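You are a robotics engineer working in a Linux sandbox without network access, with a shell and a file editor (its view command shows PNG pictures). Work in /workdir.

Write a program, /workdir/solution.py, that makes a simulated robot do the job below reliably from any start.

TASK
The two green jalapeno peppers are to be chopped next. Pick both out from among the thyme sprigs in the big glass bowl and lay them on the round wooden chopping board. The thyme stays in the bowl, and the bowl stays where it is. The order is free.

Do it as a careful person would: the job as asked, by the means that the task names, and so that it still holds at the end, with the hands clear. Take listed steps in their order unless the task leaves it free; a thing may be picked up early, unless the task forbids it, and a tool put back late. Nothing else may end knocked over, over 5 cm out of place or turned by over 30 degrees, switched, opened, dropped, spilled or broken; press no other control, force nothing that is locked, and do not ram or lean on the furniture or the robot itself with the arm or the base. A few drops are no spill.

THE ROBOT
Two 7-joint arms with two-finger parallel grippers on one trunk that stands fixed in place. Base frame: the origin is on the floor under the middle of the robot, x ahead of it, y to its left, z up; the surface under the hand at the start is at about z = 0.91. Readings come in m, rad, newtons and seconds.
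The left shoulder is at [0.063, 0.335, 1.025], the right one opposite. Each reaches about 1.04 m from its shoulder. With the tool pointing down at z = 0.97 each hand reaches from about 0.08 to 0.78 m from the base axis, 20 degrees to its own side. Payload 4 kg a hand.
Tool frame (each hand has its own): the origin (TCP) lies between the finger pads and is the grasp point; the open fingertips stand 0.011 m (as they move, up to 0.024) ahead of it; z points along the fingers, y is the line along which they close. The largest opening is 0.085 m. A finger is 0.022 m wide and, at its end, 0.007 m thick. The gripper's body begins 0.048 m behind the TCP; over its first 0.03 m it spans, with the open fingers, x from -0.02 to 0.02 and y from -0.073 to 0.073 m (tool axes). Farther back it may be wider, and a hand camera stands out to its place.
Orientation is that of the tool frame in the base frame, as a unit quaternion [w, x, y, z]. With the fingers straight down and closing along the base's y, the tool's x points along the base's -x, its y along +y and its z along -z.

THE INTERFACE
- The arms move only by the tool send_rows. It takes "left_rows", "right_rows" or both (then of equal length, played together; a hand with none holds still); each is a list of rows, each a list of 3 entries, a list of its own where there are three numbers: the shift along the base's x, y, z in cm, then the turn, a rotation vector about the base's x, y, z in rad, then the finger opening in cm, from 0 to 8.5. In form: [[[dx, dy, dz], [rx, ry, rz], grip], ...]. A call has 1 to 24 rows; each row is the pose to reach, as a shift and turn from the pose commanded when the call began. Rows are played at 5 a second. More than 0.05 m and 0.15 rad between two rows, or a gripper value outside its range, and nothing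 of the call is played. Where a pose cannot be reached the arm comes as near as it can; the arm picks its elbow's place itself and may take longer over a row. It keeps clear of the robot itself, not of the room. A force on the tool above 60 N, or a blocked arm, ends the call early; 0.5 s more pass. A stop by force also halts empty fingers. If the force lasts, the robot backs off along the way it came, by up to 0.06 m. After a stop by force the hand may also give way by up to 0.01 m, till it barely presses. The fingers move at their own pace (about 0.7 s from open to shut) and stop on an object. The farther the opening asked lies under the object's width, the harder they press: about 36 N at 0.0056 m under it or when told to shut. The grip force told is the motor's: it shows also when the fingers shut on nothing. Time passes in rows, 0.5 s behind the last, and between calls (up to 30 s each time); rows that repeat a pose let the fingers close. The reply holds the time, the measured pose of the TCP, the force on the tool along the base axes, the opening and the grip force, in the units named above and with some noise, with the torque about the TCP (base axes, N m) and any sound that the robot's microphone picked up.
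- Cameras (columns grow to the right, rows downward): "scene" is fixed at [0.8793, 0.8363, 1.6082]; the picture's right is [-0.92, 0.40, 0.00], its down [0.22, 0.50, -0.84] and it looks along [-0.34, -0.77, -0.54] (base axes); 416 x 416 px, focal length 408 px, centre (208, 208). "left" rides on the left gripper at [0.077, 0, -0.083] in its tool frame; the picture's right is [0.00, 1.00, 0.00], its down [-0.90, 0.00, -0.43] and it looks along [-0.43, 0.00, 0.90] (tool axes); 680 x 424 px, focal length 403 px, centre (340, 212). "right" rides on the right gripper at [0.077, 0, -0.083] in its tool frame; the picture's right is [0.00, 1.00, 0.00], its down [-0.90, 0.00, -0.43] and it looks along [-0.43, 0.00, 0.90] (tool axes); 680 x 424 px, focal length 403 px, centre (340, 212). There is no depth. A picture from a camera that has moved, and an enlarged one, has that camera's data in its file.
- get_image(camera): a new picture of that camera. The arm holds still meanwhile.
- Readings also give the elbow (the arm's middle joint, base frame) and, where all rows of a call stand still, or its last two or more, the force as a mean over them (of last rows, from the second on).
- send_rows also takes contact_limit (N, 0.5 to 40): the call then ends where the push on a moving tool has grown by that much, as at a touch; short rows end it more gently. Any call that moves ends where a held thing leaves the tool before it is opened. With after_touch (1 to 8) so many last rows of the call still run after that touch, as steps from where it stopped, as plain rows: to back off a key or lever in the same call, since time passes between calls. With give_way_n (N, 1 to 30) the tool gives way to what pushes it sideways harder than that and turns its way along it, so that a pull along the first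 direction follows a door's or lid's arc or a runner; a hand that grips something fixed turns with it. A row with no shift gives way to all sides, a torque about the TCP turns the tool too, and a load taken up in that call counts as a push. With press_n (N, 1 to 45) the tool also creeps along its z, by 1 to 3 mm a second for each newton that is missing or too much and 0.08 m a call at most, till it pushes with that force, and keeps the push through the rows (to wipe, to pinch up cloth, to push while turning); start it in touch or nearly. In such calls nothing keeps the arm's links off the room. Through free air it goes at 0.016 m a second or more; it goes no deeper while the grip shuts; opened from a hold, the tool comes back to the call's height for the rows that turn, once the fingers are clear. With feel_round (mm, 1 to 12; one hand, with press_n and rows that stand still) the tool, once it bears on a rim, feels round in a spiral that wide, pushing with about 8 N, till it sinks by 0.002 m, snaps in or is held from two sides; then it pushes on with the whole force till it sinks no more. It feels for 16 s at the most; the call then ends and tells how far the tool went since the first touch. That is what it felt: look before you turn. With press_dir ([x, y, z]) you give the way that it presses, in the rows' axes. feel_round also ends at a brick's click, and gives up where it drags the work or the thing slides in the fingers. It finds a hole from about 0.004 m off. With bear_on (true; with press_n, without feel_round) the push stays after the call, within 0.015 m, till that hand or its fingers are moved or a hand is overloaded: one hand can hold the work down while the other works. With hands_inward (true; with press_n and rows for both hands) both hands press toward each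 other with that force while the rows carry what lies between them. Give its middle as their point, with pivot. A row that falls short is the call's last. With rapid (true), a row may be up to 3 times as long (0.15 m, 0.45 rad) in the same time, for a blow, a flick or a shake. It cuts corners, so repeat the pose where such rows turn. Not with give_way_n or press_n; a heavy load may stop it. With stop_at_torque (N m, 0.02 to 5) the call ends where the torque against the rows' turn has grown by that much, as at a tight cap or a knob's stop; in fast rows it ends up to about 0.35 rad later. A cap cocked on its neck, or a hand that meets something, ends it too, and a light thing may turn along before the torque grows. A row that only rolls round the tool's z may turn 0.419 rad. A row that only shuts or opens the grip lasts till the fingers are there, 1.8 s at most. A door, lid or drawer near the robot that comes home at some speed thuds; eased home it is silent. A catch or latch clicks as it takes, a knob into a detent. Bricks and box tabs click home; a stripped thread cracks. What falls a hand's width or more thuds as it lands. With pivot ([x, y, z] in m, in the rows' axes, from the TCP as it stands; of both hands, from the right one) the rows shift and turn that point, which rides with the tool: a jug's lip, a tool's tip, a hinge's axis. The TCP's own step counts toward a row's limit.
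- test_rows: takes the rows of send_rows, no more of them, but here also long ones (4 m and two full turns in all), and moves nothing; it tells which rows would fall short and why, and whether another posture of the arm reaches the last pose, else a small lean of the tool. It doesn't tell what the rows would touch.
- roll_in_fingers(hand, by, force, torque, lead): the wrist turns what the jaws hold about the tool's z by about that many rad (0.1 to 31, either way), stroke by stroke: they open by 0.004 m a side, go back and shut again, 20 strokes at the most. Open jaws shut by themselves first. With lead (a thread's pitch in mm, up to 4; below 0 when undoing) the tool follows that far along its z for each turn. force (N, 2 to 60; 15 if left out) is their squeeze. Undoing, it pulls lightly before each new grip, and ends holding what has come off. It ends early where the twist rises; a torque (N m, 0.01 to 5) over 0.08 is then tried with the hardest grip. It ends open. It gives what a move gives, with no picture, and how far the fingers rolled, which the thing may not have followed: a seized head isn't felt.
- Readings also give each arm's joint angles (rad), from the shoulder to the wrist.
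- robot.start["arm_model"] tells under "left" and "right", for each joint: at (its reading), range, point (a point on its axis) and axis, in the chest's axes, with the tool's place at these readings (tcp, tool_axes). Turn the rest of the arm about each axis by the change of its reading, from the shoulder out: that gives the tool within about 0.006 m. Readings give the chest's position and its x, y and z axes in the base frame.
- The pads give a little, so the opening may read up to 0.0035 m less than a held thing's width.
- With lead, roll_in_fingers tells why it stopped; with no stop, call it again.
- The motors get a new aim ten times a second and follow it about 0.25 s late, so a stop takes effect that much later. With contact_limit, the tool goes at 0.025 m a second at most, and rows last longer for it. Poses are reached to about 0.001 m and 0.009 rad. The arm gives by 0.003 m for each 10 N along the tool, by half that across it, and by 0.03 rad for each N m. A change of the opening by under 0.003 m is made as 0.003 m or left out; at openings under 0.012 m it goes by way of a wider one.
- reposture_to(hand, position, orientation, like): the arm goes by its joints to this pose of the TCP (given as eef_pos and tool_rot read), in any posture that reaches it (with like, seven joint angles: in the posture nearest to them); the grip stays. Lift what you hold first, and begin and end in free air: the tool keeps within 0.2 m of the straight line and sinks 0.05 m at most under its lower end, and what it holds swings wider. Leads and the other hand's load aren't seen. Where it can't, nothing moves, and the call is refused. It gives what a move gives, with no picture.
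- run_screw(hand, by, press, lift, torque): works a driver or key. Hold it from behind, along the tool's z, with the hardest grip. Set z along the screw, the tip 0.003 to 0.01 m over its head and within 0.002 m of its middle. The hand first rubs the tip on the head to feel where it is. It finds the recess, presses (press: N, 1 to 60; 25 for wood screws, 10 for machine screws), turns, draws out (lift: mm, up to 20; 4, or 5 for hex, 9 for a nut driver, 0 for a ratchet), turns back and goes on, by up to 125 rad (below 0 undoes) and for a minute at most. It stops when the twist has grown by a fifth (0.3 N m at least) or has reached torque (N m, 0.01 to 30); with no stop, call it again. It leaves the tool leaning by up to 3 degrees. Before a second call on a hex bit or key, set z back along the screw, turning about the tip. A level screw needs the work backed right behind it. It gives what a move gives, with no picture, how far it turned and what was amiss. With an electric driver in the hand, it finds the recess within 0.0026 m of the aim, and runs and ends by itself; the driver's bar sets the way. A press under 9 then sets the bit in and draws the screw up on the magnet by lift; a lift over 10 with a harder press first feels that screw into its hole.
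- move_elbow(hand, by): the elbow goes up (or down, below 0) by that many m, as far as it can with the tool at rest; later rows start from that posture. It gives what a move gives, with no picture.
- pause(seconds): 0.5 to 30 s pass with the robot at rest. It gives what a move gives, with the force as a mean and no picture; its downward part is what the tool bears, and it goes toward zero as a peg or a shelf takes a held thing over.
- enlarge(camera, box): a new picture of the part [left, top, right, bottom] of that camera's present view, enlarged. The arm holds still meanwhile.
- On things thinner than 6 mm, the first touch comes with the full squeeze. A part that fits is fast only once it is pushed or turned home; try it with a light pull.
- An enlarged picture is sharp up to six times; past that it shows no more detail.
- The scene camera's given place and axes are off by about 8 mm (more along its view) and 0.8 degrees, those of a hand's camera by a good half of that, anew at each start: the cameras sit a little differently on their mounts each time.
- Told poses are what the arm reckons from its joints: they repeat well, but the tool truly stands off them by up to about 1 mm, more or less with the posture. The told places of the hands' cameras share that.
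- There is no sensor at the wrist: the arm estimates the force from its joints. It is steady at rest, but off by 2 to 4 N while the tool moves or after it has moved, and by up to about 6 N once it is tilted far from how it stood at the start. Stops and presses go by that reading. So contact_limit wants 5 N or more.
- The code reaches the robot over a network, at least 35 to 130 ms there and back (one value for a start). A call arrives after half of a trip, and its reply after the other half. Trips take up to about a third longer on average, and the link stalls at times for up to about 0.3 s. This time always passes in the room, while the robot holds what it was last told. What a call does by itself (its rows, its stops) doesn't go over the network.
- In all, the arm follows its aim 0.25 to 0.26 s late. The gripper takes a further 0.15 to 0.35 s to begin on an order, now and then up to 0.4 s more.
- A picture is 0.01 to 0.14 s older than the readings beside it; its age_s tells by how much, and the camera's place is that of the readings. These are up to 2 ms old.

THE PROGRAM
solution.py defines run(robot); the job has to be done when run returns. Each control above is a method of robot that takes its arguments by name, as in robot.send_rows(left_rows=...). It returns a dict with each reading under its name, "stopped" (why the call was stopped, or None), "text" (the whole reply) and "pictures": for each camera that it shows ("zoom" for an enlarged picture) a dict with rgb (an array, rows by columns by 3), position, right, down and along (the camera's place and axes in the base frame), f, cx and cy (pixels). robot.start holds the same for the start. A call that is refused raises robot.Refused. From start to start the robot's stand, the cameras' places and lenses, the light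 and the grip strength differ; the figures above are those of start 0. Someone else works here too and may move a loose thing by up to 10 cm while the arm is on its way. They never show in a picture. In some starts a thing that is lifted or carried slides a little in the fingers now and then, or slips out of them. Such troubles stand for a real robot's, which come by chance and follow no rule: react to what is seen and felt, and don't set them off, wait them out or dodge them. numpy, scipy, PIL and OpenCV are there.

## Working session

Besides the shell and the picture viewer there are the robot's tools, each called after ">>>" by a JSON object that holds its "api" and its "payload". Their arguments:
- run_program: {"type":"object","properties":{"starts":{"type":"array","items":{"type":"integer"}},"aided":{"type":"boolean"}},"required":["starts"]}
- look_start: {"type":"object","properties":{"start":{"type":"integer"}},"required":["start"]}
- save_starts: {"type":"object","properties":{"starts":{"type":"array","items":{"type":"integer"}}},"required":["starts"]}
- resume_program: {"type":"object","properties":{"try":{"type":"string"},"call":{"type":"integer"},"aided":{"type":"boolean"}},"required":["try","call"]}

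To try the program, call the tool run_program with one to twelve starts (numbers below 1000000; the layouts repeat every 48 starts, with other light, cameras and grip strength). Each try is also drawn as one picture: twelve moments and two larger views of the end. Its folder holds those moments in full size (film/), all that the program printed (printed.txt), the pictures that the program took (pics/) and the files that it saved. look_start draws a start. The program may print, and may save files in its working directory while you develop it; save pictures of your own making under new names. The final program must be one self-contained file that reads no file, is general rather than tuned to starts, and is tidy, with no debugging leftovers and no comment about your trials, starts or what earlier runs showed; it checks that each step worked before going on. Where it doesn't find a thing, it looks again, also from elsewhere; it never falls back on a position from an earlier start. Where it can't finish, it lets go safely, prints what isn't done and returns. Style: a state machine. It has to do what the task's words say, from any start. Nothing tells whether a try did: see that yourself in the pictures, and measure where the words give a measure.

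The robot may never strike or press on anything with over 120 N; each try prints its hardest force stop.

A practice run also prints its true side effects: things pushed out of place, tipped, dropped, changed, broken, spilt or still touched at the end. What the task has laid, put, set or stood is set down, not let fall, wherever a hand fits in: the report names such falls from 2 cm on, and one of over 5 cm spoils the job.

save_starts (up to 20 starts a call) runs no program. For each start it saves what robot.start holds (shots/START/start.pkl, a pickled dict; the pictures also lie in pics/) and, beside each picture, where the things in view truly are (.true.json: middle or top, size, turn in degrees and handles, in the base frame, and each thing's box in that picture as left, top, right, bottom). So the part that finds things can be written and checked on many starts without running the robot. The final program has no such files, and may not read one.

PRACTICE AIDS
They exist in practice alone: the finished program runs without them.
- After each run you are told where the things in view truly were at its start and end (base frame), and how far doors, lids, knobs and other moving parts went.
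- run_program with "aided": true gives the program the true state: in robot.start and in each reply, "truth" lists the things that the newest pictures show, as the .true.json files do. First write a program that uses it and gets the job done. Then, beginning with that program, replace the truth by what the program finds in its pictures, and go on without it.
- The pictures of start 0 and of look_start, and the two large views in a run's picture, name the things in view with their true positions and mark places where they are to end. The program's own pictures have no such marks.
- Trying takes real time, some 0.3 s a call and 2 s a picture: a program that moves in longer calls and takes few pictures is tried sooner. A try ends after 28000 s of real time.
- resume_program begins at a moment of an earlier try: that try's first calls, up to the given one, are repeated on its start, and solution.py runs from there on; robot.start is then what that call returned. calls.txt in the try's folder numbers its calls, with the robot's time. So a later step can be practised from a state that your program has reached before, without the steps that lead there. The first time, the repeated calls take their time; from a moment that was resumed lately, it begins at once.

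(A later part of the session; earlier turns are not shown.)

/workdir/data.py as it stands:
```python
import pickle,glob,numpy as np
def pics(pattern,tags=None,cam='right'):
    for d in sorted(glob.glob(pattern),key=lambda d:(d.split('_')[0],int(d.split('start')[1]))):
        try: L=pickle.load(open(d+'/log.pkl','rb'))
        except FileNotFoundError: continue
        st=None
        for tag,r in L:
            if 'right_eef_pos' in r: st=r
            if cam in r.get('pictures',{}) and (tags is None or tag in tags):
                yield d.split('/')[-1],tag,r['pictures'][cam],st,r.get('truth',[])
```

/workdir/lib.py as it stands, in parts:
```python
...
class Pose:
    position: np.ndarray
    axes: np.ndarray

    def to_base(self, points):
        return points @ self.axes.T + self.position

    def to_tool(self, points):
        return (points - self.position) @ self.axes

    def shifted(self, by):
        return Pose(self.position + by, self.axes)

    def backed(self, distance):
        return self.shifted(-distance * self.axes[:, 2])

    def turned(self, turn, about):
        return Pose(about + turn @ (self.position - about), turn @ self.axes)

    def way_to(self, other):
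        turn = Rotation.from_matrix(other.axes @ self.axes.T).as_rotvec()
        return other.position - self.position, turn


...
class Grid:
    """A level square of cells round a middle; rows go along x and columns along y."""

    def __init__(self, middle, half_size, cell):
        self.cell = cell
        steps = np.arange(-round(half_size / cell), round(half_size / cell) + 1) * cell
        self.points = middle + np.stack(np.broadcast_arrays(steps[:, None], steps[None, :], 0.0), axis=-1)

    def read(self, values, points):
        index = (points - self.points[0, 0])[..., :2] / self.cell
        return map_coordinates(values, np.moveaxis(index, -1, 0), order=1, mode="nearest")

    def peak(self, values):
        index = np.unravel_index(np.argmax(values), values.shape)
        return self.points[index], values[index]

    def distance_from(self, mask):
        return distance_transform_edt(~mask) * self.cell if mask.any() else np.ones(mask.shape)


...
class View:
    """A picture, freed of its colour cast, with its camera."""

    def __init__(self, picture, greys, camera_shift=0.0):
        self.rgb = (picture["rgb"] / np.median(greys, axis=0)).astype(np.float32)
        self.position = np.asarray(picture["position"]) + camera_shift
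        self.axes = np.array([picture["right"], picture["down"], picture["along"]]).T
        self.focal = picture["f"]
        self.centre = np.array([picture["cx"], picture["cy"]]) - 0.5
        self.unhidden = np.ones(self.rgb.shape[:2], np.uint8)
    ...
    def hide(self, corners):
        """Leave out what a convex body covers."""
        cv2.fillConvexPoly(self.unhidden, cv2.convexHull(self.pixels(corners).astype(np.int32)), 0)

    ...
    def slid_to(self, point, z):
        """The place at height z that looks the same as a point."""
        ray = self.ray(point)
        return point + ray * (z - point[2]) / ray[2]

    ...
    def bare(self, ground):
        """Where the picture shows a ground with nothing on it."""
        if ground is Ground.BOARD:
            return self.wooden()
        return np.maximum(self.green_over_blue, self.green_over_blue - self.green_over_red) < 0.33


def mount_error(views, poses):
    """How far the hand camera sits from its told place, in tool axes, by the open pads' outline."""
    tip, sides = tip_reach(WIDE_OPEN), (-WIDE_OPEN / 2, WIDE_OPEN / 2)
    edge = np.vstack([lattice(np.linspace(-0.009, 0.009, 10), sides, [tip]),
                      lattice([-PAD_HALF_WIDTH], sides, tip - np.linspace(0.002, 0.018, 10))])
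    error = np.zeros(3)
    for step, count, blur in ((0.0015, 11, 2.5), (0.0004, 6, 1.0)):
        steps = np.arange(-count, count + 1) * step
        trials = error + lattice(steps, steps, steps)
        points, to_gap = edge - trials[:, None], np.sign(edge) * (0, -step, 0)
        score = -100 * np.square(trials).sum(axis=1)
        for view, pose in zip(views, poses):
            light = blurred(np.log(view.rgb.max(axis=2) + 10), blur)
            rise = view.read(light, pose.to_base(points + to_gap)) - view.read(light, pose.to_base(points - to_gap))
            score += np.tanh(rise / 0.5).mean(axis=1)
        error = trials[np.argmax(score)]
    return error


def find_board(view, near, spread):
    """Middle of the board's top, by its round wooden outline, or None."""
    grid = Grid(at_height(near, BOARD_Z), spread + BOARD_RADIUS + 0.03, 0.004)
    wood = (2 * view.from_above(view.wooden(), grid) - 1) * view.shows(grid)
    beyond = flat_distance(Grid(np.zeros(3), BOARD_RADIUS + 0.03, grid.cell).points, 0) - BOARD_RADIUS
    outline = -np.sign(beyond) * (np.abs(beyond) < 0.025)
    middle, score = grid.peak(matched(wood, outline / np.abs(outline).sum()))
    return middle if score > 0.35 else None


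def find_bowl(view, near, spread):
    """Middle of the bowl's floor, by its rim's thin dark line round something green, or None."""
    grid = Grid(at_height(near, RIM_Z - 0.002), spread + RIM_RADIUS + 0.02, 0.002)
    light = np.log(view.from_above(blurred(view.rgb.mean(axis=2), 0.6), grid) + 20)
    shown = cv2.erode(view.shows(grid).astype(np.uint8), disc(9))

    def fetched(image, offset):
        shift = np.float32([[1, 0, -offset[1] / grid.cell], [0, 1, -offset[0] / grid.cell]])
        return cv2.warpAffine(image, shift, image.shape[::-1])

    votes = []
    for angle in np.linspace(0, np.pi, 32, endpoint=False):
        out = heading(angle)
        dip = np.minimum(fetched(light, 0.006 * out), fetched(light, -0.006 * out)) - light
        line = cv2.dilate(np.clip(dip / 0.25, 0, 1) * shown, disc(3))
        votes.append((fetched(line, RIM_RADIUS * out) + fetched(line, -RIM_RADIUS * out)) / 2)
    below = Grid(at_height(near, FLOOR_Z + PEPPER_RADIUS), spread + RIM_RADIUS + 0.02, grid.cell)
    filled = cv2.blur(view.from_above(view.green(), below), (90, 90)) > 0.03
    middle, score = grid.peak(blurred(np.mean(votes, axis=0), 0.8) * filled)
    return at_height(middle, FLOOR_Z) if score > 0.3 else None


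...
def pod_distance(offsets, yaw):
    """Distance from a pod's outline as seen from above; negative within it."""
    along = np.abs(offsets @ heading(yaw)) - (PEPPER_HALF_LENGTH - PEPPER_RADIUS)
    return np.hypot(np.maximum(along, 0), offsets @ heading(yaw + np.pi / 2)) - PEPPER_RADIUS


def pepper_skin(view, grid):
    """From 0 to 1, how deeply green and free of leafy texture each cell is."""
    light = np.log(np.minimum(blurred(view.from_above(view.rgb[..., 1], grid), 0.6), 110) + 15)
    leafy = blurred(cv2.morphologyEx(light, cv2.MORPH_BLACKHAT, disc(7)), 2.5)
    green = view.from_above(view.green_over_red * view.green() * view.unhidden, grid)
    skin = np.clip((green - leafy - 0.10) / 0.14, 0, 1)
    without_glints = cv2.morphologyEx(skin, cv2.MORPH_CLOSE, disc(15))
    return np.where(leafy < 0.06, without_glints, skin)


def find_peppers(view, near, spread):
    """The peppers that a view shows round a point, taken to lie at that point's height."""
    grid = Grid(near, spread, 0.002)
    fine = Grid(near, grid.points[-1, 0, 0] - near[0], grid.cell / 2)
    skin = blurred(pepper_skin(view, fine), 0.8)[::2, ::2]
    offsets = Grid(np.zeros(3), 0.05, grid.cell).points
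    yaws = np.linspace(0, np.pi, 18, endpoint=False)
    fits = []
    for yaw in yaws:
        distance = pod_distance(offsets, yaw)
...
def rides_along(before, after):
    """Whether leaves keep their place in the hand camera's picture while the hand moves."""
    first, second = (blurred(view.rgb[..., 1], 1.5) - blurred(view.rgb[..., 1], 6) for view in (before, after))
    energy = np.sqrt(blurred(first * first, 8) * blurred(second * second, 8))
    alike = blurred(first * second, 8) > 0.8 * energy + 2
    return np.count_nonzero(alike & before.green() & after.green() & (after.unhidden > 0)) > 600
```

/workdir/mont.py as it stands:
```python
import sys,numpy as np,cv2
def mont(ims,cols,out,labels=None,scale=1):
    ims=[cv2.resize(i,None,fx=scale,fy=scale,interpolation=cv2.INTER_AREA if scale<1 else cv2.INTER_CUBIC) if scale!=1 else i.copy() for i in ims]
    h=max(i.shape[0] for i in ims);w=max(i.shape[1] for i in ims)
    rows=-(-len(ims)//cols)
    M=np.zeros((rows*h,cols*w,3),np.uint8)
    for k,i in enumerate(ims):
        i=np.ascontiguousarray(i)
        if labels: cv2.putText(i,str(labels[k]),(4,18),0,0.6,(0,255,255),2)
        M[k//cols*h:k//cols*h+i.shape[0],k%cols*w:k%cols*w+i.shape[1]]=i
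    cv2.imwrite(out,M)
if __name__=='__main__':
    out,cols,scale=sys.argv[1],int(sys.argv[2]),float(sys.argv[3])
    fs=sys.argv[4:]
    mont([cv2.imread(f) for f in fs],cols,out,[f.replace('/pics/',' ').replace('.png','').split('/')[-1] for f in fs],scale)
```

View /workdir/v/a.png

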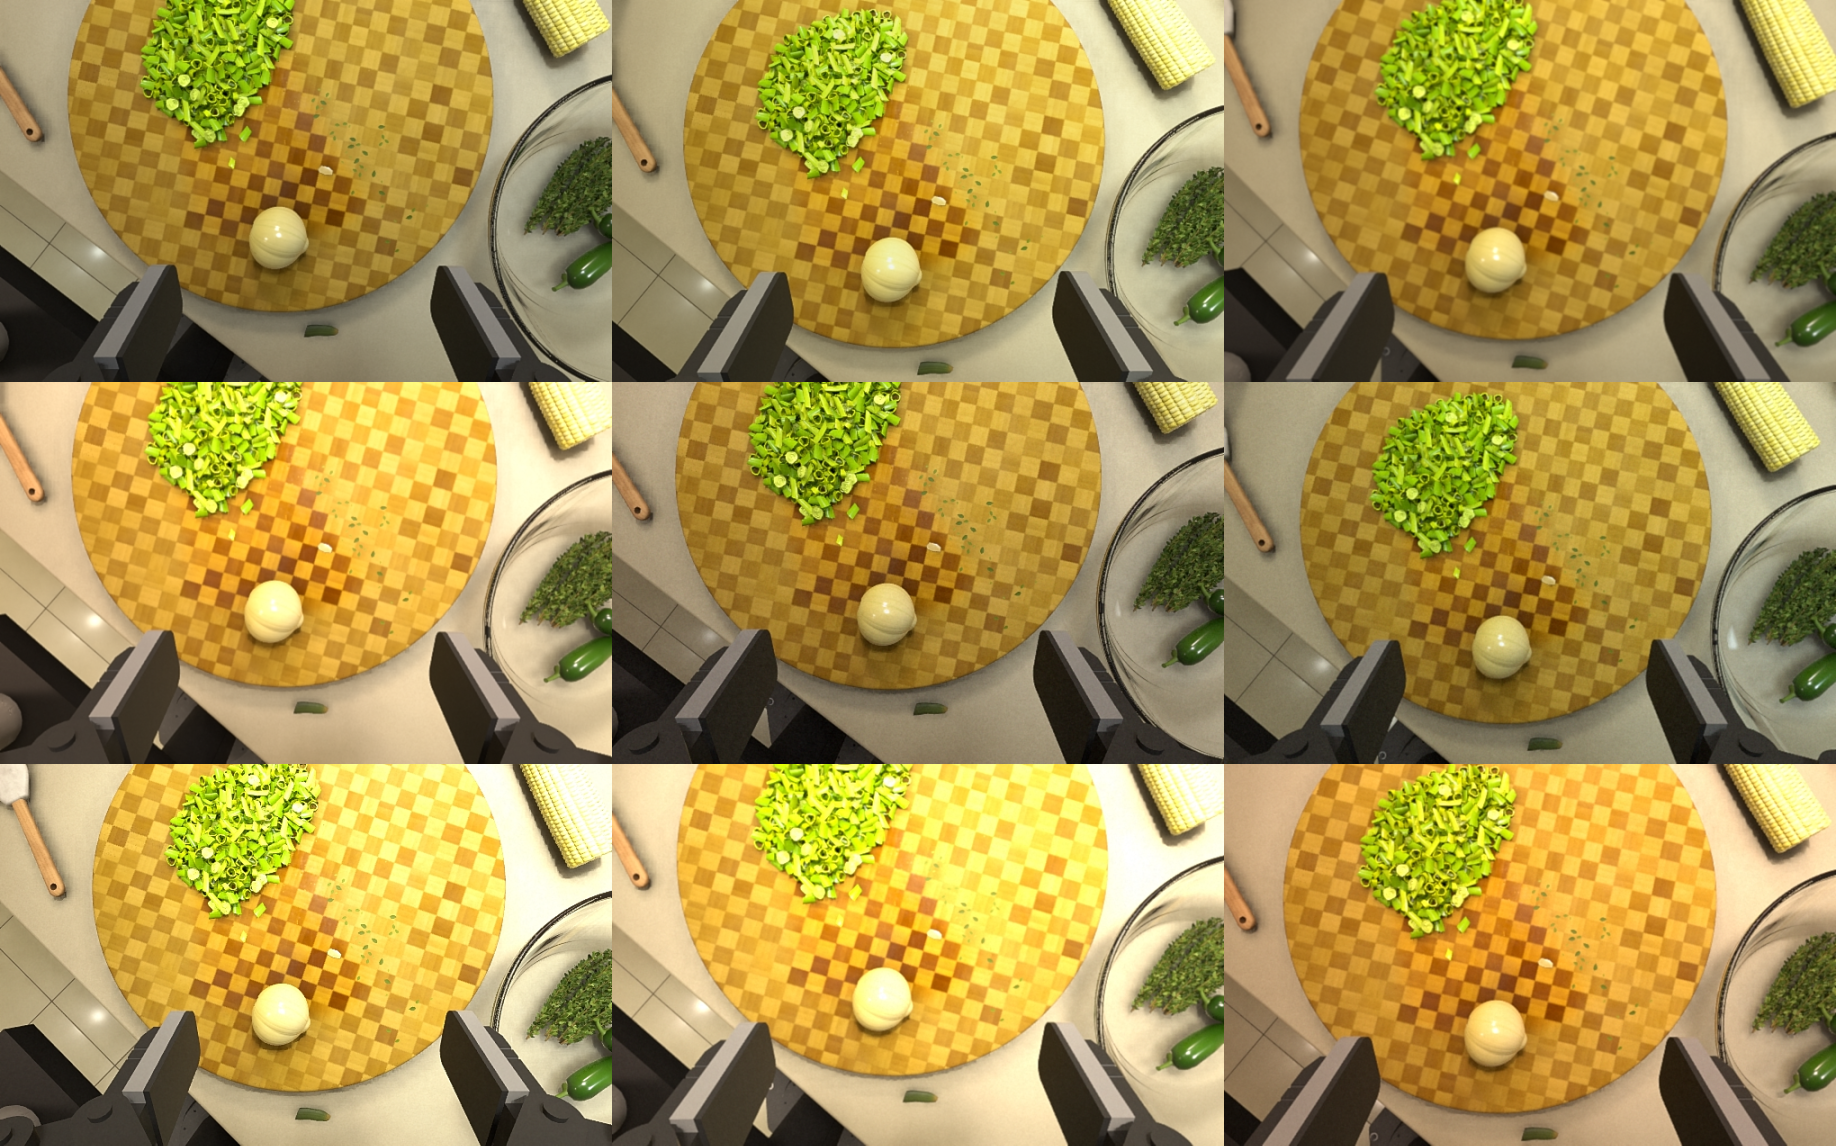

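```bash
cd /workdir && cat > parts/a_head.py <<'E'
"""Pick the two jalapenos out of the glass bowl and lay them on the round chopping board.

The right arm does the work. The scene camera tells roughly where bowl and board stand,
and the hand camera measures everything else. The state machine is the class Job.
Lengths are in m and angles in rad, in the base frame unless said otherwise.
"""
from collections import Counter
from dataclasses import dataclass, replace
from enum import Enum, auto
from itertools import product

import cv2
import numpy as np
from scipy.ndimage import distance_transform_edt, map_coordinates
from scipy.spatial.transform import Rotation

# Shapes of the things.
TABLE_Z = 0.91
BOARD_Z = TABLE_Z + 0.030
BOARD_RADIUS = 0.228
RIM_Z = TABLE_Z + 0.100
RIM_RADIUS = 0.145
FLOOR_Z = TABLE_Z + 0.007
WALL_Z = TABLE_Z + np.array([0.007, 0.024, 0.035, 0.060, 0.081, 0.100])
WALL_INSIDE = np.array([0.084, 0.095, 0.104, 0.124, 0.133, 0.139])
WALL_OUTSIDE = np.array([0.100, 0.113, 0.122, 0.139, 0.147, 0.150])
WALL_SLOPE = 1.0
PEPPER_COUNT = 2
PEPPER_RADIUS = 0.013
PEPPER_HALF_LENGTH = 0.036
STEM_LENGTH = 0.024
BULKY_HEIGHT = 0.075

# Shape of the right arm; the camera's place is in the tool frame.
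SHOULDER = np.array([0.06, -0.33, 1.025])
UPPER_ARM, FOREARM, HAND_LENGTH = 0.421, 0.314, 0.3095
WRIST_REACH = UPPER_ARM + FOREARM - 0.011
CAMERA_PLACE = np.array([0.077, 0.0, -0.083])
CAMERA_PITCH = 0.444
PAD_HALF_WIDTH = 0.011
PAD_THICKNESS = 0.007
FINGER_THICKNESS = 0.013
MOST_ROWS = 24

# How the work is done.
WORKSPACE, WORKSPACE_SPREAD = np.array([0.62, 0.0, TABLE_Z]), 0.48
WIDE_OPEN = 0.085
PICK_OPENING = 0.039
SQUEEZE_STEP = 0.0031
THINNEST_GRIP, THICKEST_GRIP = 0.017, 0.032
FIRM_GRIP_N = 4.0
TOUCH_N = 6.0
TIP_GAP = 0.0015
NEAR, HOVER = 0.032, 0.09
CARRY_Z = RIM_Z + 0.047
TRAVEL_Z = RIM_Z + 0.11
BOARD_MARGIN = 0.045
MOST_VISITS = 20

UP = np.array([0.0, 0.0, 1.0])


# ---------------------------------------------------------------- geometry

def heading(angle):
    return np.array([np.cos(angle), np.sin(angle), 0.0])


def at_height(point, z):
    return np.array([point[0], point[1], z])


def flat_distance(points, other):
    return np.linalg.norm((np.asarray(points) - other)[..., :2], axis=-1)


def wrapped(angle, period=2 * np.pi):
    return (angle + period / 2) % period - period / 2


def bearing(point, origin=SHOULDER):
    return np.arctan2(point[1] - origin[1], point[0] - origin[0])


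def turning(vector):
    return Rotation.from_rotvec(vector).as_matrix()


def leaning(direction, angle):
    """Turn that swings downward fingers toward a direction."""
    return turning(heading(direction - np.pi / 2) * angle)


def downward(yaw):
    """Tool axes with the fingers straight down and the camera toward yaw."""
    return turning(UP * yaw) @ np.diag([1.0, -1.0, -1.0])


def lattice(xs, ys, zs):
    return np.array(list(product(xs, ys, zs)), float)


@dataclass(frozen=True, eq=False)
class Pose:
    position: np.ndarray
    axes: np.ndarray

    def to_base(self, points):
        return points @ self.axes.T + self.position

    def shifted(self, by):
        return Pose(self.position + by, self.axes)

    def backed(self, distance):
        return self.shifted(-distance * self.axes[:, 2])

    def turned(self, turn):
        return Pose(self.position, turn @ self.axes)

    def way_to(self, other):
        turn = Rotation.from_matrix(other.axes @ self.axes.T).as_rotvec()
        return other.position - self.position, turn

    def steps_to(self, other, step):
        shift, turn = self.way_to(other)
        count = int(max(np.linalg.norm(shift) / step, np.linalg.norm(turn) / 0.12)) + 1
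        return [self.shifted(part * shift).turned(turning(part * turn)) for part in np.arange(1, count + 1) / count]


def reachable(pose):
    """Whether the arm, elbow up, reaches a pose with some room left in its joints."""
    to_wrist = pose.backed(HAND_LENGTH).position - SHOULDER
    span = np.linalg.norm(to_wrist)
    if not 0.30 < span < WRIST_REACH:
        return False
    direction = np.arctan2(to_wrist[1], to_wrist[0])
    slope = (np.arcsin(to_wrist[2] / span)
             - np.arccos((FOREARM ** 2 + span ** 2 - UPPER_ARM ** 2) / (2 * FOREARM * span)))
    forearm = heading(direction) * np.cos(slope) + UP * np.sin(slope)
    roll = wrapped(np.arctan2(pose.axes[1, 1], pose.axes[0, 1]) + np.pi / 2 - direction)
    return forearm @ pose.axes[:, 2] > np.cos(1.9) and abs(roll) < 2.5


def within_reach(pose):
    """The pose, leaning away from the shoulder as far as is needed to reach it."""
    leant = (pose.turned(leaning(bearing(pose.position), angle)) for angle in np.arange(0.0, 1.0, 0.02))
    return next(filter(reachable, leant), pose)


def raised(pose, z):
    return within_reach(pose.shifted(UP * max(0.0, z - pose.position[2])))


def viewing_pose(target, height):
    """Pose from which the hand camera looks down at a target as steeply as the arm allows."""
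    direction = bearing(target)
    for slant in np.arange(0.0, 1.0, 0.03):
        axes = leaning(direction, CAMERA_PITCH + slant) @ downward(direction)
        camera = target + height * (UP - np.tan(slant) * heading(direction))
        pose = Pose(camera - axes @ CAMERA_PLACE, axes)
        if reachable(pose):
            break
    return pose


def tip_reach(opening):
    """How far the fingertips stand ahead of the TCP."""
    return 0.024 - 0.013 * (opening / WIDE_OPEN) ** 2.6


def fingertip_points(opening):
    """Outer corners of both fingers' ends in the tool frame."""
    tip, edges = tip_reach(opening), (-PAD_HALF_WIDTH, PAD_HALF_WIDTH)
    pad, back = opening / 2 + PAD_THICKNESS, opening / 2 + FINGER_THICKNESS
    return np.vstack([lattice(edges, (-pad, pad), [tip]), lattice(edges, (-back, back), [tip - 0.007])])


# In the tool frame: the fingers' ends over their whole stroke on a pepper,
STROKE_POINTS = np.vstack([fingertip_points(PICK_OPENING), fingertip_points(2 * PEPPER_RADIUS)])
# the parts of the open fingers that dip in among the things,
FINGER_POINTS = lattice((-PAD_HALF_WIDTH, 0.0, PAD_HALF_WIDTH),
                        np.outer((-1, 1), PICK_OPENING / 2 + np.array([0.003, FINGER_THICKNESS])).flat,
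                        (0.0, 0.018))
# and the outline of knuckles, body, plug, flange, camera and wrist housing.
HAND_POINTS = np.vstack([
    lattice((-0.015, 0.015), (-0.053, 0.053), [-0.02]),
    lattice((-0.02, 0.02), (-0.068, 0.068), (-0.06, -0.09)),
    lattice([-0.055], (-0.018, 0.018), (-0.083, -0.10, -0.12)),
    lattice((-0.036, 0.036), (-0.036, 0.036), (-0.10, -0.14, -0.18)),
    lattice((0.064, 0.098), (-0.025, 0.025), (-0.082, -0.115)),
    lattice([0.076], (-0.045, 0.045), [-0.137]),
])


def gap_to_bowl(points, bowl, inside):
    """Least distance of some points from the bowl's wall; negative beyond it."""
    radius, z = flat_distance(points, bowl), points[..., 2]
    if inside:
        sideways = np.interp(z, WALL_Z, WALL_INSIDE) - radius
    else:
        sideways = radius - np.interp(z, WALL_Z, WALL_OUTSIDE)
    over_rim = np.hypot(np.maximum(sideways, 0), z - RIM_Z)
    return np.where(z > RIM_Z, over_rim, np.sin(WALL_SLOPE) * sideways).min(axis=-1)


class Ground(Enum):
    """What a pepper lies on; the value is that surface's height."""
    BOWL = FLOOR_Z
    BOARD = BOARD_Z
    TABLE = TABLE_Z


E
cat > parts/b_see.py <<'E'
# ---------------------------------------------------------------- seeing

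def blurred(image, sigma):
    return cv2.GaussianBlur(image.astype(np.float32), (0, 0), sigma)


def morphed(image, operation, size):
    disc = cv2.getStructuringElement(cv2.MORPH_ELLIPSE, (size, size))
    return cv2.morphologyEx(image.astype(np.float32), operation, disc)


def matched(image, kernel):
    return cv2.filter2D(image.astype(np.float32), -1, kernel.astype(np.float32), borderType=cv2.BORDER_CONSTANT)


class Grid:
    """A level square of cells round a middle; rows go along x and columns along y."""

    def __init__(self, middle, half_size, cell=0.002):
        self.cell = cell
        steps = np.arange(-round(half_size / cell), round(half_size / cell) + 1) * cell
        self.half_size = steps[-1]
        self.points = middle + np.stack(np.broadcast_arrays(steps[:, None], steps[None, :], 0.0), axis=-1)

    def read(self, values, points):
        index = (points - self.points[0, 0])[..., :2] / self.cell
        return map_coordinates(values, np.moveaxis(index, -1, 0), order=1, mode="nearest")

    def peak(self, values):
        index = np.unravel_index(np.argmax(values), values.shape)
        return self.points[index], values[index]

    def distance_from(self, mask):
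        """Each cell's distance from a region; negative within it."""
        if not mask.any():
            return np.ones(mask.shape)
        return (distance_transform_edt(~mask) - distance_transform_edt(mask)) * self.cell


def colour_cast(*pictures):
    """A camera's colour cast, from the pale parts of its pictures."""
    colours = np.vstack([picture["rgb"][::8, ::8].reshape(-1, 3) for picture in pictures]).astype(float)
    most, least = colours.max(axis=1), colours.min(axis=1)
    pale = colours[(least > 0.55 * most) & (most > 80) & (most < 250)]
    return np.median(np.vstack([pale / pale[:, 1:2], np.ones(3)]), axis=0)


class View:
    """A picture, freed of its colour cast, with its camera."""

    def __init__(self, picture, cast, camera_shift=0.0):
        self.rgb = (picture["rgb"] / cast).astype(np.float32)
        self.position = np.asarray(picture["position"]) + camera_shift
        self.axes = np.array([picture["right"], picture["down"], picture["along"]]).T
        self.focal = picture["f"]
        self.centre = np.array([picture["cx"], picture["cy"]]) - 0.5
        self.unhidden = np.ones(self.rgb.shape[:2], np.uint8)
        red, green, blue = cv2.split(np.log(blurred(self.rgb, 1.0) + 8))
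        self.green_over_red, self.green_over_blue = green - red, green - blue
        self.red_clipped, self.green_clipped, _ = np.moveaxis(blurred(picture["rgb"], 1.0) > 236, -1, 0)

    def pixels(self, points):
        local = (points - self.position) @ self.axes
        return self.centre + self.focal * local[..., :2] / np.maximum(local[..., 2:], 0.02)

    def read(self, image, points):
        where = np.moveaxis(self.pixels(points)[..., ::-1], -1, 0)
        return map_coordinates(image.astype(np.float32), where, order=1, mode="nearest")

    def from_above(self, image, grid):
        where = self.pixels(grid.points).astype(np.float32)
        return cv2.remap(image.astype(np.float32), where, None, cv2.INTER_LINEAR)

    def shows(self, grid):
        return self.from_above(self.unhidden, grid) > 0.99

    def hide(self, corners):
        """Leave out what a convex body covers."""
        cv2.fillConvexPoly(self.unhidden, cv2.convexHull(self.pixels(corners).astype(np.int32)), 0)

    def ray(self, point):
        return (point - self.position) / np.linalg.norm(point - self.position)

    def slid_to(self, point, z):
        """The place at height z that looks the same as a point."""
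        ray = self.ray(point)
        return point + ray * (z - point[2]) / ray[2]

    def green(self):
        return (self.green_over_red > 0.1) & (self.green_over_blue > 0.2) & ~self.red_clipped

    def wooden(self):
        reddish = (self.green_over_red < -0.03) | self.red_clipped
        return reddish & (self.green_over_blue > np.where(self.green_clipped, 0.25, 0.45))

    def bare(self, ground):
        """Where the picture shows a ground with nothing on it."""
        if ground is Ground.BOARD:
            return self.wooden()
        return np.maximum(self.green_over_blue, self.green_over_blue - self.green_over_red) < 0.33


def mount_error(views, poses):
    """How far the hand camera sits from its told place, in tool axes, by the open pads' outline."""
    tip, sides = tip_reach(WIDE_OPEN), (-WIDE_OPEN / 2, WIDE_OPEN / 2)
    edge = np.vstack([lattice(np.linspace(-0.009, 0.009, 10), sides, [tip]),
                      lattice([-PAD_HALF_WIDTH], sides, tip - np.linspace(0.002, 0.018, 10))])
    error = np.zeros(3)
    for step, count, blur in ((0.0015, 11, 2.5), (0.0004, 6, 1.0)):
        steps = np.arange(-count, count + 1) * step
        guesses = error + lattice(steps, steps, steps)
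        points, to_gap = edge - guesses[:, None], np.sign(edge) * (0, -step, 0)
        score = -100 * np.square(guesses).sum(axis=1)
        for view, pose in zip(views, poses):
            light = blurred(np.log(view.rgb.max(axis=2) + 10), blur)
            rise = view.read(light, pose.to_base(points + to_gap)) - view.read(light, pose.to_base(points - to_gap))
            score += np.tanh(rise / 0.5).mean(axis=1)
        error = guesses[np.argmax(score)]
    return error


def find_board(view, near, spread):
    """Middle of the board's top, by its round wooden outline, or None."""
    grid = Grid(at_height(near, BOARD_Z), spread + BOARD_RADIUS + 0.03, 0.004)
    wood = (2 * view.from_above(view.wooden(), grid) - 1) * view.shows(grid)
    beyond = flat_distance(Grid(np.zeros(3), BOARD_RADIUS + 0.03, grid.cell).points, 0) - BOARD_RADIUS
    outline = -np.sign(beyond) * (np.abs(beyond) < 0.025)
    middle, score = grid.peak(matched(wood, outline / np.abs(outline).sum()))
    return middle if score > 0.35 else None


def find_bowl(view, near, spread):
    """Middle of the bowl's floor, by its rim's thin dark line round something green, or None."""
    grid = Grid(at_height(near, RIM_Z - 0.002), spread + RIM_RADIUS + 0.02)
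    light = np.log(view.from_above(blurred(view.rgb.mean(axis=2), 0.6), grid) + 20)
    shown = morphed(view.shows(grid), cv2.MORPH_ERODE, 9)

    def fetched(image, offset):
        shift = np.float32([[1, 0, -offset[1] / grid.cell], [0, 1, -offset[0] / grid.cell]])
        return cv2.warpAffine(image, shift, image.shape[::-1])

    votes = []
    for angle in np.linspace(0, np.pi, 32, endpoint=False):
        out = heading(angle)
        dip = np.minimum(fetched(light, 0.006 * out), fetched(light, -0.006 * out)) - light
        line = morphed(np.clip(dip / 0.25, 0, 1) * shown, cv2.MORPH_DILATE, 3)
        votes.append((fetched(line, RIM_RADIUS * out) + fetched(line, -RIM_RADIUS * out)) / 2)
    below = Grid(at_height(near, FLOOR_Z + PEPPER_RADIUS), grid.half_size)
    filled = cv2.blur(view.from_above(view.green(), below), (90, 90)) > 0.03
    middle, score = grid.peak(blurred(np.mean(votes, axis=0), 0.8) * filled)
    return at_height(middle, FLOOR_Z) if score > 0.3 else None


@dataclass(frozen=True, eq=False)
class Pepper:
    middle: np.ndarray
    yaw: float
    likeness: float
    view: View
    ground: Ground = None


def pod_distance(offsets, yaw):
    """Distance from a pod's outline as seen from above; negative within it."""
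    along = np.abs(offsets @ heading(yaw)) - (PEPPER_HALF_LENGTH - PEPPER_RADIUS)
    return np.hypot(np.maximum(along, 0), offsets @ heading(yaw + np.pi / 2)) - PEPPER_RADIUS


def pepper_skin(view, grid):
    """From 0 to 1, how deeply green and free of leafy texture each cell is."""
    light = np.log(np.minimum(blurred(view.from_above(view.rgb[..., 1], grid), 0.6), 110) + 15)
    leafy = blurred(morphed(light, cv2.MORPH_BLACKHAT, 7), 2.5)
    green = view.from_above(view.green_over_red * view.green() * view.unhidden, grid)
    skin = np.clip((green - leafy - 0.11) / 0.14, 0, 1)
    without_glints = morphed(skin, cv2.MORPH_CLOSE, 15)
    return np.where(leafy < 0.06, without_glints, skin)


def find_peppers(view, near, spread):
    """The peppers that a view shows round a point, taken to lie at that point's height."""
    grid = Grid(near, spread)
    skin = blurred(pepper_skin(view, Grid(near, grid.half_size, grid.cell / 2)), 0.8)[::2, ::2]
    yaws = np.linspace(0, np.pi, 18, endpoint=False)
    fits = []
    for yaw in yaws:
        distance = pod_distance(Grid(np.zeros(3), 0.05).points, yaw)
        body, halo = distance < -0.002, (distance > 0.004) & (distance < 0.010)
        fits.append(matched(skin, body / body.sum() - 0.7 * halo / halo.sum()))
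    fit, best_yaw = np.max(fits, axis=0), yaws[np.argmax(fits, axis=0)]

    peppers = []
    while fit.max() > LEAST_LIKENESS:
        middle, likeness = grid.peak(fit)
        peppers.append(Pepper(middle, best_yaw.flat[np.argmax(fit)], likeness, view))
        fit[pod_distance(grid.points - middle, peppers[-1].yaw) < 0.008] = 0

    for _ in range(2):
        distances = [pod_distance(grid.points - pepper.middle, pepper.yaw) for pepper in peppers]
        for index, distance in enumerate(distances):
            own = (distance < 0.006) & (distance <= np.min(distances, axis=0))
            points, weights = grid.points[own], skin[own] + 1e-6
            spreads = np.cov(points.T, aweights=weights)
            peppers[index] = replace(peppers[index], middle=np.average(points, axis=0, weights=weights),
                                     yaw=0.5 * np.arctan2(2 * spreads[0, 1], spreads[0, 0] - spreads[1, 1]))
    return peppers


def sight_peppers(view, bowl, board):
    """The peppers that a view shows, each on its ground; those behind the glass are left out."""
    ahead = view.slid_to(view.position + view.axes[:, 2], BOARD_Z)
    peppers = []
    for pepper in find_peppers(view, ahead, 0.36):
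        on = {ground: view.slid_to(pepper.middle, ground.value + PEPPER_RADIUS) for ground in Ground}
        if flat_distance(on[Ground.BOWL], bowl) < WALL_OUTSIDE[1]:
            if flat_distance(view.slid_to(pepper.middle, RIM_Z), bowl) > WALL_INSIDE[-1] - PEPPER_RADIUS:
                continue
            ground = Ground.BOWL
        else:
            ground = Ground.BOARD if flat_distance(on[Ground.BOARD], board) < BOARD_RADIUS else Ground.TABLE
        peppers.append(replace(pepper, middle=on[ground], ground=ground))
    return peppers


def height_over_ground(pepper, sightings):
    """How high a pepper lies, by where the lines of sight to it meet; None if they are too few."""
    same = [other for other in sightings if flat_distance(other.middle, pepper.middle) < 0.018]
    rays = [other.view.ray(other.middle) for other in same]
    if min(one @ other for one in rays for other in rays) > np.cos(0.2):
        return None
    across = [np.eye(3) - np.outer(ray, ray) for ray in rays]
    crossing = np.linalg.solve(sum(across), sum(part @ other.middle for part, other in zip(across, same)))
    return crossing[2] - pepper.middle[2]


def gather(sighted):
    """The peppers in several views; each ground's are taken from the view that shows them best."""
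    peppers = []
    for ground in Ground:
        groups = [[pepper for pepper in group if pepper.ground is ground] for group in sighted]
        for pepper in max(groups, key=lambda group: sum(-one.view.ray(one.middle)[2] for one in group)):
            height = height_over_ground(pepper, sum(groups, []))
            if ground is Ground.TABLE and (height is None or abs(height) > 0.015):
                continue
            if ground is Ground.BOWL and height is not None and height > 0.009:
                middle = pepper.view.slid_to(pepper.middle, pepper.middle[2] + min(height, 0.05))
                pepper = replace(pepper, middle=middle)
            peppers.append(pepper)
    return sorted(peppers, key=lambda one: (one.ground is Ground.TABLE, -one.likeness))[:PEPPER_COUNT]


def rides_along(before, after):
    """Whether leaves keep their place in the hand camera's picture while the hand moves."""
    first, second = (blurred(view.rgb[..., 1], 1.5) - blurred(view.rgb[..., 1], 6) for view in (before, after))
    energy = np.sqrt(blurred(first * first, 8) * blurred(second * second, 8))
    alike = blurred(first * second, 8) > 0.8 * energy + 2
    return np.count_nonzero(alike & before.green() & after.green() & (after.unhidden > 0)) > 2500


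class Clutter:
    """Map of what lies about on a ground. Wide things are taken to be tall as well."""

    def __init__(self, ground, middle, half_size):
        self.ground = ground
        self.grid = Grid(middle, half_size)
        self.taken = np.ones(self.grid.points.shape[:2], bool)
        self.from_things = self.from_bulky = np.zeros(self.taken.shape)

    def update(self, view, but=None):
        """Enter what a view shows, but for one pepper."""
        covered = view.from_above(view.bare(self.ground), self.grid) < 0.5
        self.taken = np.where(view.shows(self.grid), covered, self.taken)
        if but is not None:
            self.taken &= pod_distance(self.grid.points - but.middle, but.yaw) > 0.005
        things = blurred(self.taken, 1.0 if self.ground is Ground.BOWL else 1.5) > 0.5
        bulky = morphed(morphed(things, cv2.MORPH_CLOSE, 5), cv2.MORPH_OPEN, 19) > 0
        self.from_things, self.from_bulky = self.grid.distance_from(things), self.grid.distance_from(bulky)

    def room(self, points):
        """Least distance of some points near the ground from any thing."""
        return self.grid.read(self.from_things, points).min(axis=-1)

    def headroom(self, points):
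        """Least distance of some higher points from the bulky things."""
        over = points[..., 2] - self.ground.value - BULKY_HEIGHT
        return np.maximum(self.grid.read(self.from_bulky, points), over).min(axis=-1)


E
sed -i 's/^BULKY_HEIGHT = 0.075/BULKY_HEIGHT = 0.06\nLEAST_LIKENESS = 0.58/' parts/a_head.py
cat > parts/c_plan.py <<'E'
# ---------------------------------------------------------------- planning

def lack(value, wanted):
    """Cost of a distance under the wanted one: 1 where nothing is left of it."""
    return np.square(np.maximum(1 - value / wanted, 0))


@dataclass(frozen=True, eq=False)
class Grasp:
    """The fingers come down to entry, draw the pepper off the wall if need be, and shut at pose."""
    pepper: Pepper
    entry: Pose
    pose: Pose
    room: float
    cost: float

    def moved_to(self, pepper):
        shift = pepper.middle - self.pepper.middle
        return replace(self, pepper=pepper, entry=self.entry.shifted(shift), pose=self.pose.shifted(shift))


def straddling_poses(pepper):
    """Poses with the fingers down on both sides of a pepper, each with the cost of its lean."""
    for flip, pitch, roll in product((0, np.pi), np.linspace(-0.63, 0.63, 19), np.linspace(-0.48, 0.48, 25)):
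        yaw = pepper.yaw + flip
        pose = Pose(pepper.middle, leaning(yaw + np.pi / 2, roll) @ leaning(yaw, pitch) @ downward(yaw))
        too_low = pepper.middle[2] - PEPPER_RADIUS + TIP_GAP - pose.to_base(STROKE_POINTS)[:, 2].min()
        pose = pose.backed(too_low / -pose.axes[2, 2])
        if reachable(pose.backed(0.015)):
            yield pose, pitch ** 2 + 5 * roll ** 2


def overreach(pose, shifts):
    """By how much the wrist would be out of reach if a pose were shifted."""
    wrists = pose.backed(HAND_LENGTH).position + shifts
    return np.maximum(np.linalg.norm(wrists - SHOULDER, axis=-1) - WRIST_REACH, 0)


def plan_grasp(pepper, bowl, board, failed):
    """The grasp that keeps best clear of wall and things and of where grasps have failed, or None."""
    clutter = Clutter(pepper.ground, pepper.middle, 0.14)
    clutter.update(pepper.view, but=pepper)
    in_bowl = pepper.ground is Ground.BOWL
    offsets = lattice(np.linspace(-0.012, 0.012, 9), np.linspace(-0.006, 0.006, 9), [0.0])
    offset_cost = 0.25 * np.square(offsets[:, :2] / (0.012, 0.005)).sum(axis=1)
    shifts = offsets @ turning(UP * pepper.yaw).T
    farther = flat_distance(board, SHOULDER) - BOARD_RADIUS / 4 - flat_distance(pepper.middle, SHOULDER)
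    to_laying = heading(bearing(pepper.middle)) * farther + UP * (BOARD_Z - pepper.ground.value)

    best = None
    for pose, lean_cost in straddling_poses(pepper):
        tips, fingers, hand = (pose.to_base(points) + shifts[:, None]
                               for points in (STROKE_POINTS, FINGER_POINTS, HAND_POINTS))
        room = clutter.room(fingers)
        in_wall = np.maximum(TIP_GAP - gap_to_bowl(tips, bowl, in_bowl), 0)
        headroom = gap_to_bowl(hand, bowl, in_bowl)
        if not in_bowl:
            headroom = np.minimum(headroom, clutter.headroom(hand))
        cost = (lean_cost + offset_cost + lack(room, 0.008) + 150 * in_wall + lack(headroom, 0.02)
                + 10 * overreach(pose, to_laying)
                + 2 * flat_distance(pose.to_base(CAMERA_PLACE), bowl if in_bowl else board)
                + sum(flat_distance(pose.position + shifts, place) < 0.005 for place in failed))
        cost[(headroom < 0.006) | (in_wall > (0.011 if in_bowl else 0.0))] = np.inf
        index = np.argmin(cost)
        if cost[index] < (best.cost if best else np.inf):
            pose, inward = pose.shifted(shifts[index]), heading(bearing(bowl, pepper.middle))
            best = Grasp(pepper, entry=pose.shifted(UP * in_wall[index] / np.cos(WALL_SLOPE)),
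                         pose=pose.shifted(inward * in_wall[index] / np.sin(WALL_SLOPE)),
                         room=room[index], cost=cost[index])
    return best


def plan_laying(grasp, clutter, bowl, board):
    """Pose in which the held pepper lies level on a free part of the board, or None."""
    spots = Grid(board + UP * (grasp.pose.position[2] - grasp.pepper.middle[2] + PEPPER_RADIUS),
                 BOARD_RADIUS, 0.01).points
    spots = spots[flat_distance(spots, board) < BOARD_RADIUS - 1.5 * BOARD_MARGIN]
    shifts = spots - grasp.pose.position
    length = PEPPER_HALF_LENGTH + STEM_LENGTH
    outline = lattice(np.linspace(-length, length, 9), (-PEPPER_RADIUS, PEPPER_RADIUS), [0.0])

    choices = []
    for turn in np.linspace(-1.6, 1.6, 17):
        pose = grasp.pose.turned(turning(UP * turn))
        low, hand = (pose.to_base(points) + shifts[:, None]
                     for points in (np.vstack([outline, FINGER_POINTS]), HAND_POINTS))
        room = np.min([clutter.room(low), clutter.headroom(hand), gap_to_bowl(hand, bowl, False)], axis=0)
        cost = (4 * lack(room, 0.035) + np.square(flat_distance(spots, board) / 0.15)
                + np.square(overreach(pose, shifts) / 0.03) + 0.1 * abs(turn))
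        cost[room < 0.003] = np.inf
        index = np.argmin(cost)
        pose = within_reach(pose.shifted(shifts[index]))
        if np.isfinite(cost[index]) and reachable(pose):
            choices.append((cost[index], pose))
    return min(choices, key=lambda choice: choice[0])[1] if choices else None


E
cat parts/a_head.py parts/b_see.py parts/c_plan.py > lib.py && cat > t8.py <<'E'
import numpy as np,cv2,time,itertools,lib
from lib import *
from data import pics
from mont import mont
def pose(st):
    q=st['right_tool_rot'];return Pose(np.array(st['right_eef_pos']),Rotation.from_quat([*q[1:],q[0]]).as_matrix())
def top(v,g): return np.clip(v.from_above(v.rgb,g),0,255).astype(np.uint8)[...,::-1].copy()
def draw(im,g,pts,c):
    for p in pts: cv2.circle(im,tuple(int(round(x)) for x in ((p-g.points[0,0])[:2]/g.cell)[::-1]),2,c,-1)
ims=[];lab=[]
for run,grp in itertools.groupby(pics('runs/004_start*'),key=lambda x:x[0]):
    G=list(grp)
    if len(G)<12: continue
    cast=colour_cast(G[0][2]);e=mount_error([View(G[0][2],cast)],[pose(G[0][3])])
    V=lambda g:View(g[2],cast,pose(g[3]).axes@e)
    board=find_board(V(G[1]),WORKSPACE,.4);bowl=find_bowl(V(G[2]),WORKSPACE,.4)
    idx=[i for i,g in enumerate(G) if g[1]=='bowlA'][:2]
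    cl=Clutter(Ground.BOARD,board,BOARD_RADIUS+.1);cl.update(V(G[1]))
    gb=Grid(board,.24,.0012);imb=top(V(G[1]),gb)
    for i in idx:
        t=time.time();P=gather([sight_peppers(V(g),bowl,board) for g in G[i:i+2]]);t1=time.time()
        gs=[plan_grasp(p,bowl,board,[]) for p in P if p.ground is Ground.BOWL];t2=time.time()
        g=min(gs,key=lambda g:g.cost);L=plan_laying(g,cl,bowl,board)
        print(run,[(p.ground.name,round(float(p.likeness),2)) for p in P],[(round(g.cost,2),round(g.room*1000,1)) for g in gs],'held',np.round((g.pepper.middle-g.pose.position)@g.pose.axes*1000,1),'z',np.round(g.pose.axes[:,2],2),np.round((g.entry.position-g.pose.position)*1000,1),'lay',np.round(L.position-board,3),np.round(np.arccos(-L.axes[2,2])-np.arccos(-g.pose.axes[2,2]),2),np.round([t1-t,t2-t1,time.time()-t2],1))
        gr=Grid(at_height(bowl,.93),.15,.00075);im=top(g.pepper.view,gr);draw(im,gr,g.pose.to_base(FINGER_POINTS),(0,0,255));draw(im,gr,g.pose.to_base(HAND_POINTS),(255,0,0));ims.append(im);lab.append(run)
        draw(imb,gb,L.to_base(FINGER_POINTS),(0,0,255));draw(imb,gb,L.to_base(lattice(np.linspace(-.06,.06,20),[0],[.015])),(0,100,0))
        cl.taken|=pod_distance(cl.grid.points-L.position,np.arctan2(L.axes[1,0],L.axes[0,0]))<0.002
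        v=V(G[1]);v.unhidden[:]=0;cl.update(v)
    m=(cl.grid.read(cl.from_things,gb.points)<0).astype(np.uint8);cv2.drawContours(imb,cv2.findContours(m,cv2.RETR_LIST,1)[0],-1,(255,0,0),1)
    ims.append(imb);lab.append(run)
mont(ims[:24],6,'v/a.png',lab,0.8)
E
python t8.py
```

```text
004_start0 [('BOWL', 0.84), ('BOWL', 0.81)] [(np.float64(3.19), np.float64(-5.7)), (np.float64(0.35), np.float64(5.4))] held [-3.  -1.5 13.2] z [ 0.06 -0.06 -1.  ] [0. 0. 0.] lay [ 0.02  -0.12   0.026] 0.02 [0.4 0.4 0.1]
004_start0 [('BOWL', 0.85), ('BOWL', 0.84)] [(np.float64(2.49), np.float64(-3.4)), (np.float64(0.57), np.float64(4.7))] held [-2.9 -4.5 13.5] z [ 0.12 -0.08 -0.99] [0. 0. 0.] lay [ 0.    -0.05   0.027] 0.05 [0.4 0.4 0.1]
004_start1 [('BOWL', 0.84), ('BOWL', 0.83)] [(np.float64(3.62), np.float64(-5.6)), (np.float64(0.62), np.float64(6.3))] held [-5.7 -3.  13.6] z [ 0.26 -0.11 -0.96] [0. 0. 0.] lay [ 0.03  -0.11   0.028] 0.04 [0.4 0.3 0.1]
004_start1 [('BOARD', 0.95), ('BOWL', 0.9)] [(np.float64(0.43), np.float64(8.2))] held [ 3.  -0.  17.9] z [ 0.22  0.11 -0.97] [0. 0. 0.] lay [-0.14  0.03  0.03] 0.0 [0.4 0.1 0.1]
004_start2 [('BOWL', 0.83), ('BOWL', 0.81)] [(np.float64(3.53), np.float64(-6.1)), (np.float64(0.57), np.float64(6.5))] held [-5.7 -3.  13.6] z [ 0.25 -0.12 -0.96] [0. 0. 0.] lay [ 0.03  -0.11   0.028] 0.02 [0.4 0.4 0.1]
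004_start2 [('BOARD', 0.95), ('BOWL', 0.89)] [(np.float64(0.38), np.float64(7.4))] held [ 3.   0.  18.8] z [ 0.21  0.18 -0.96] [0. 0. 0.] lay [-0.14   0.01   0.031] 0.0 [0.4 0.2 0.1]
004_start4 [('BOWL', 0.84), ('BOWL', 0.84)] [(np.float64(3.51), np.float64(-5.9)), (np.float64(0.41), np.float64(6.2))] held [-2.9 -3.  14.1] z [ 0.19 -0.1  -0.98] [0. 0. 0.] lay [ 0.03  -0.11   0.027] 0.0 [0.4 0.4 0.1]
004_start4 [('BOARD', 0.97), ('BOWL', 0.9)] [(np.float64(0.21), np.float64(8.3))] held [ 3.   0.  15.9] z [ 0.14  0.1  -0.98] [0. 0. 0.] lay [-0.14   0.01   0.028] 0.0 [0.4 0.2 0.1]
004_start5 [('BOWL', 0.84), ('BOWL', 0.83)] [(np.float64(3.31), np.float64(-5.7)), (np.float64(0.32), np.float64(5.2))] held [-3.  -1.5 13.2] z [ 0.06 -0.06 -1.  ] [0. 0. 0.] lay [ 0.03  -0.11   0.026] 0.04 [0.4 0.4 0.1]
004_start5 [('BOWL', 0.89), ('BOARD', 0.74)] [(np.float64(0.12), np.float64(7.1))] held [ 3.   0.  14.4] z [ 0.06  0.09 -0.99] [0. 0. 0.] lay [-0.15   0.02   0.027] 0.0 [0.4 0.2 0.1]
004_start6 [('BOWL', 0.84), ('BOWL', 0.81)] [(np.float64(3.58), np.float64(-6.1)), (np.float64(0.57), np.float64(4.8))] held [ 0.  -1.5 16.7] z [ 0.31 -0.17 -0.94] [0. 0. 0.] lay [ 0.04  -0.09   0.029] 0.02 [0.4 0.3 0.1]
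004_start6 [('BOARD', 0.94), ('BOWL', 0.89)] [(np.float64(0.43), np.float64(8.3))] held [ 3.  -0.  17.9] z [ 0.22  0.11 -0.97] [0. 0. 0.] lay [-0.04 -0.13  0.03] 0.0 [0.4 0.1 0.1]
004_start7 [('BOWL', 0.86), ('BOWL', 0.85)] [(np.float64(3.3), np.float64(-4.9)), (np.float64(0.67), np.float64(5.2))] held [-5.6 -3.  14.6] z [ 0.31 -0.17 -0.94] [0. 0. 0.] lay [ 0.07  -0.1    0.029] 0.04 [0.4 0.4 0.1]
004_start7 [('BOARD', 0.95), ('BOWL', 0.92)] [(np.float64(0.38), np.float64(8.8))] held [ 3.  -0.  18.8] z [ 0.2   0.18 -0.96] [0. 0. 0.] lay [ 0.01  -0.06   0.031] 0.08 [0.4 0.2 0.1]
004_start9 [('BOWL', 0.85), ('BOWL', 0.84)] [(np.float64(3.56), np.float64(-6.6)), (np.float64(0.42), np.float64(6.0))] held [-2.9 -3.  14.1] z [ 0.19 -0.1  -0.98] [0. 0. 0.] lay [ 0.04  -0.1    0.027] 0.04 [0.4 0.4 0.1]
004_start9 [('BOARD', 0.96), ('BOWL', 0.91)] [(np.float64(0.21), np.float64(8.1))] held [ 3.  -0.  16.9] z [ 0.13  0.17 -0.98] [0. 0. 0.] lay [-0.14   0.     0.029] 0.0 [0.4 0.2 0.1]
004_start11 [('BOWL', 0.84), ('BOWL', 0.81)] [(np.float64(3.67), np.float64(-5.6)), (np.float64(0.61), np.float64(5.2))] held [-5.6 -3.  14.6] z [ 0.31 -0.17 -0.94] [0. 0. 0.] lay [ 0.03  -0.08   0.029] 0.02 [0.4 0.3 0.1]
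004_start11 [('BOARD', 0.95), ('BOWL', 0.9)] [(np.float64(0.45), np.float64(8.1))] held [ 3.  -0.  17.9] z [ 0.22  0.11 -0.97] [0. 0. 0.] lay [-0.15  0.02  0.03] 0.0 [0.4 0.1 0.1]
```

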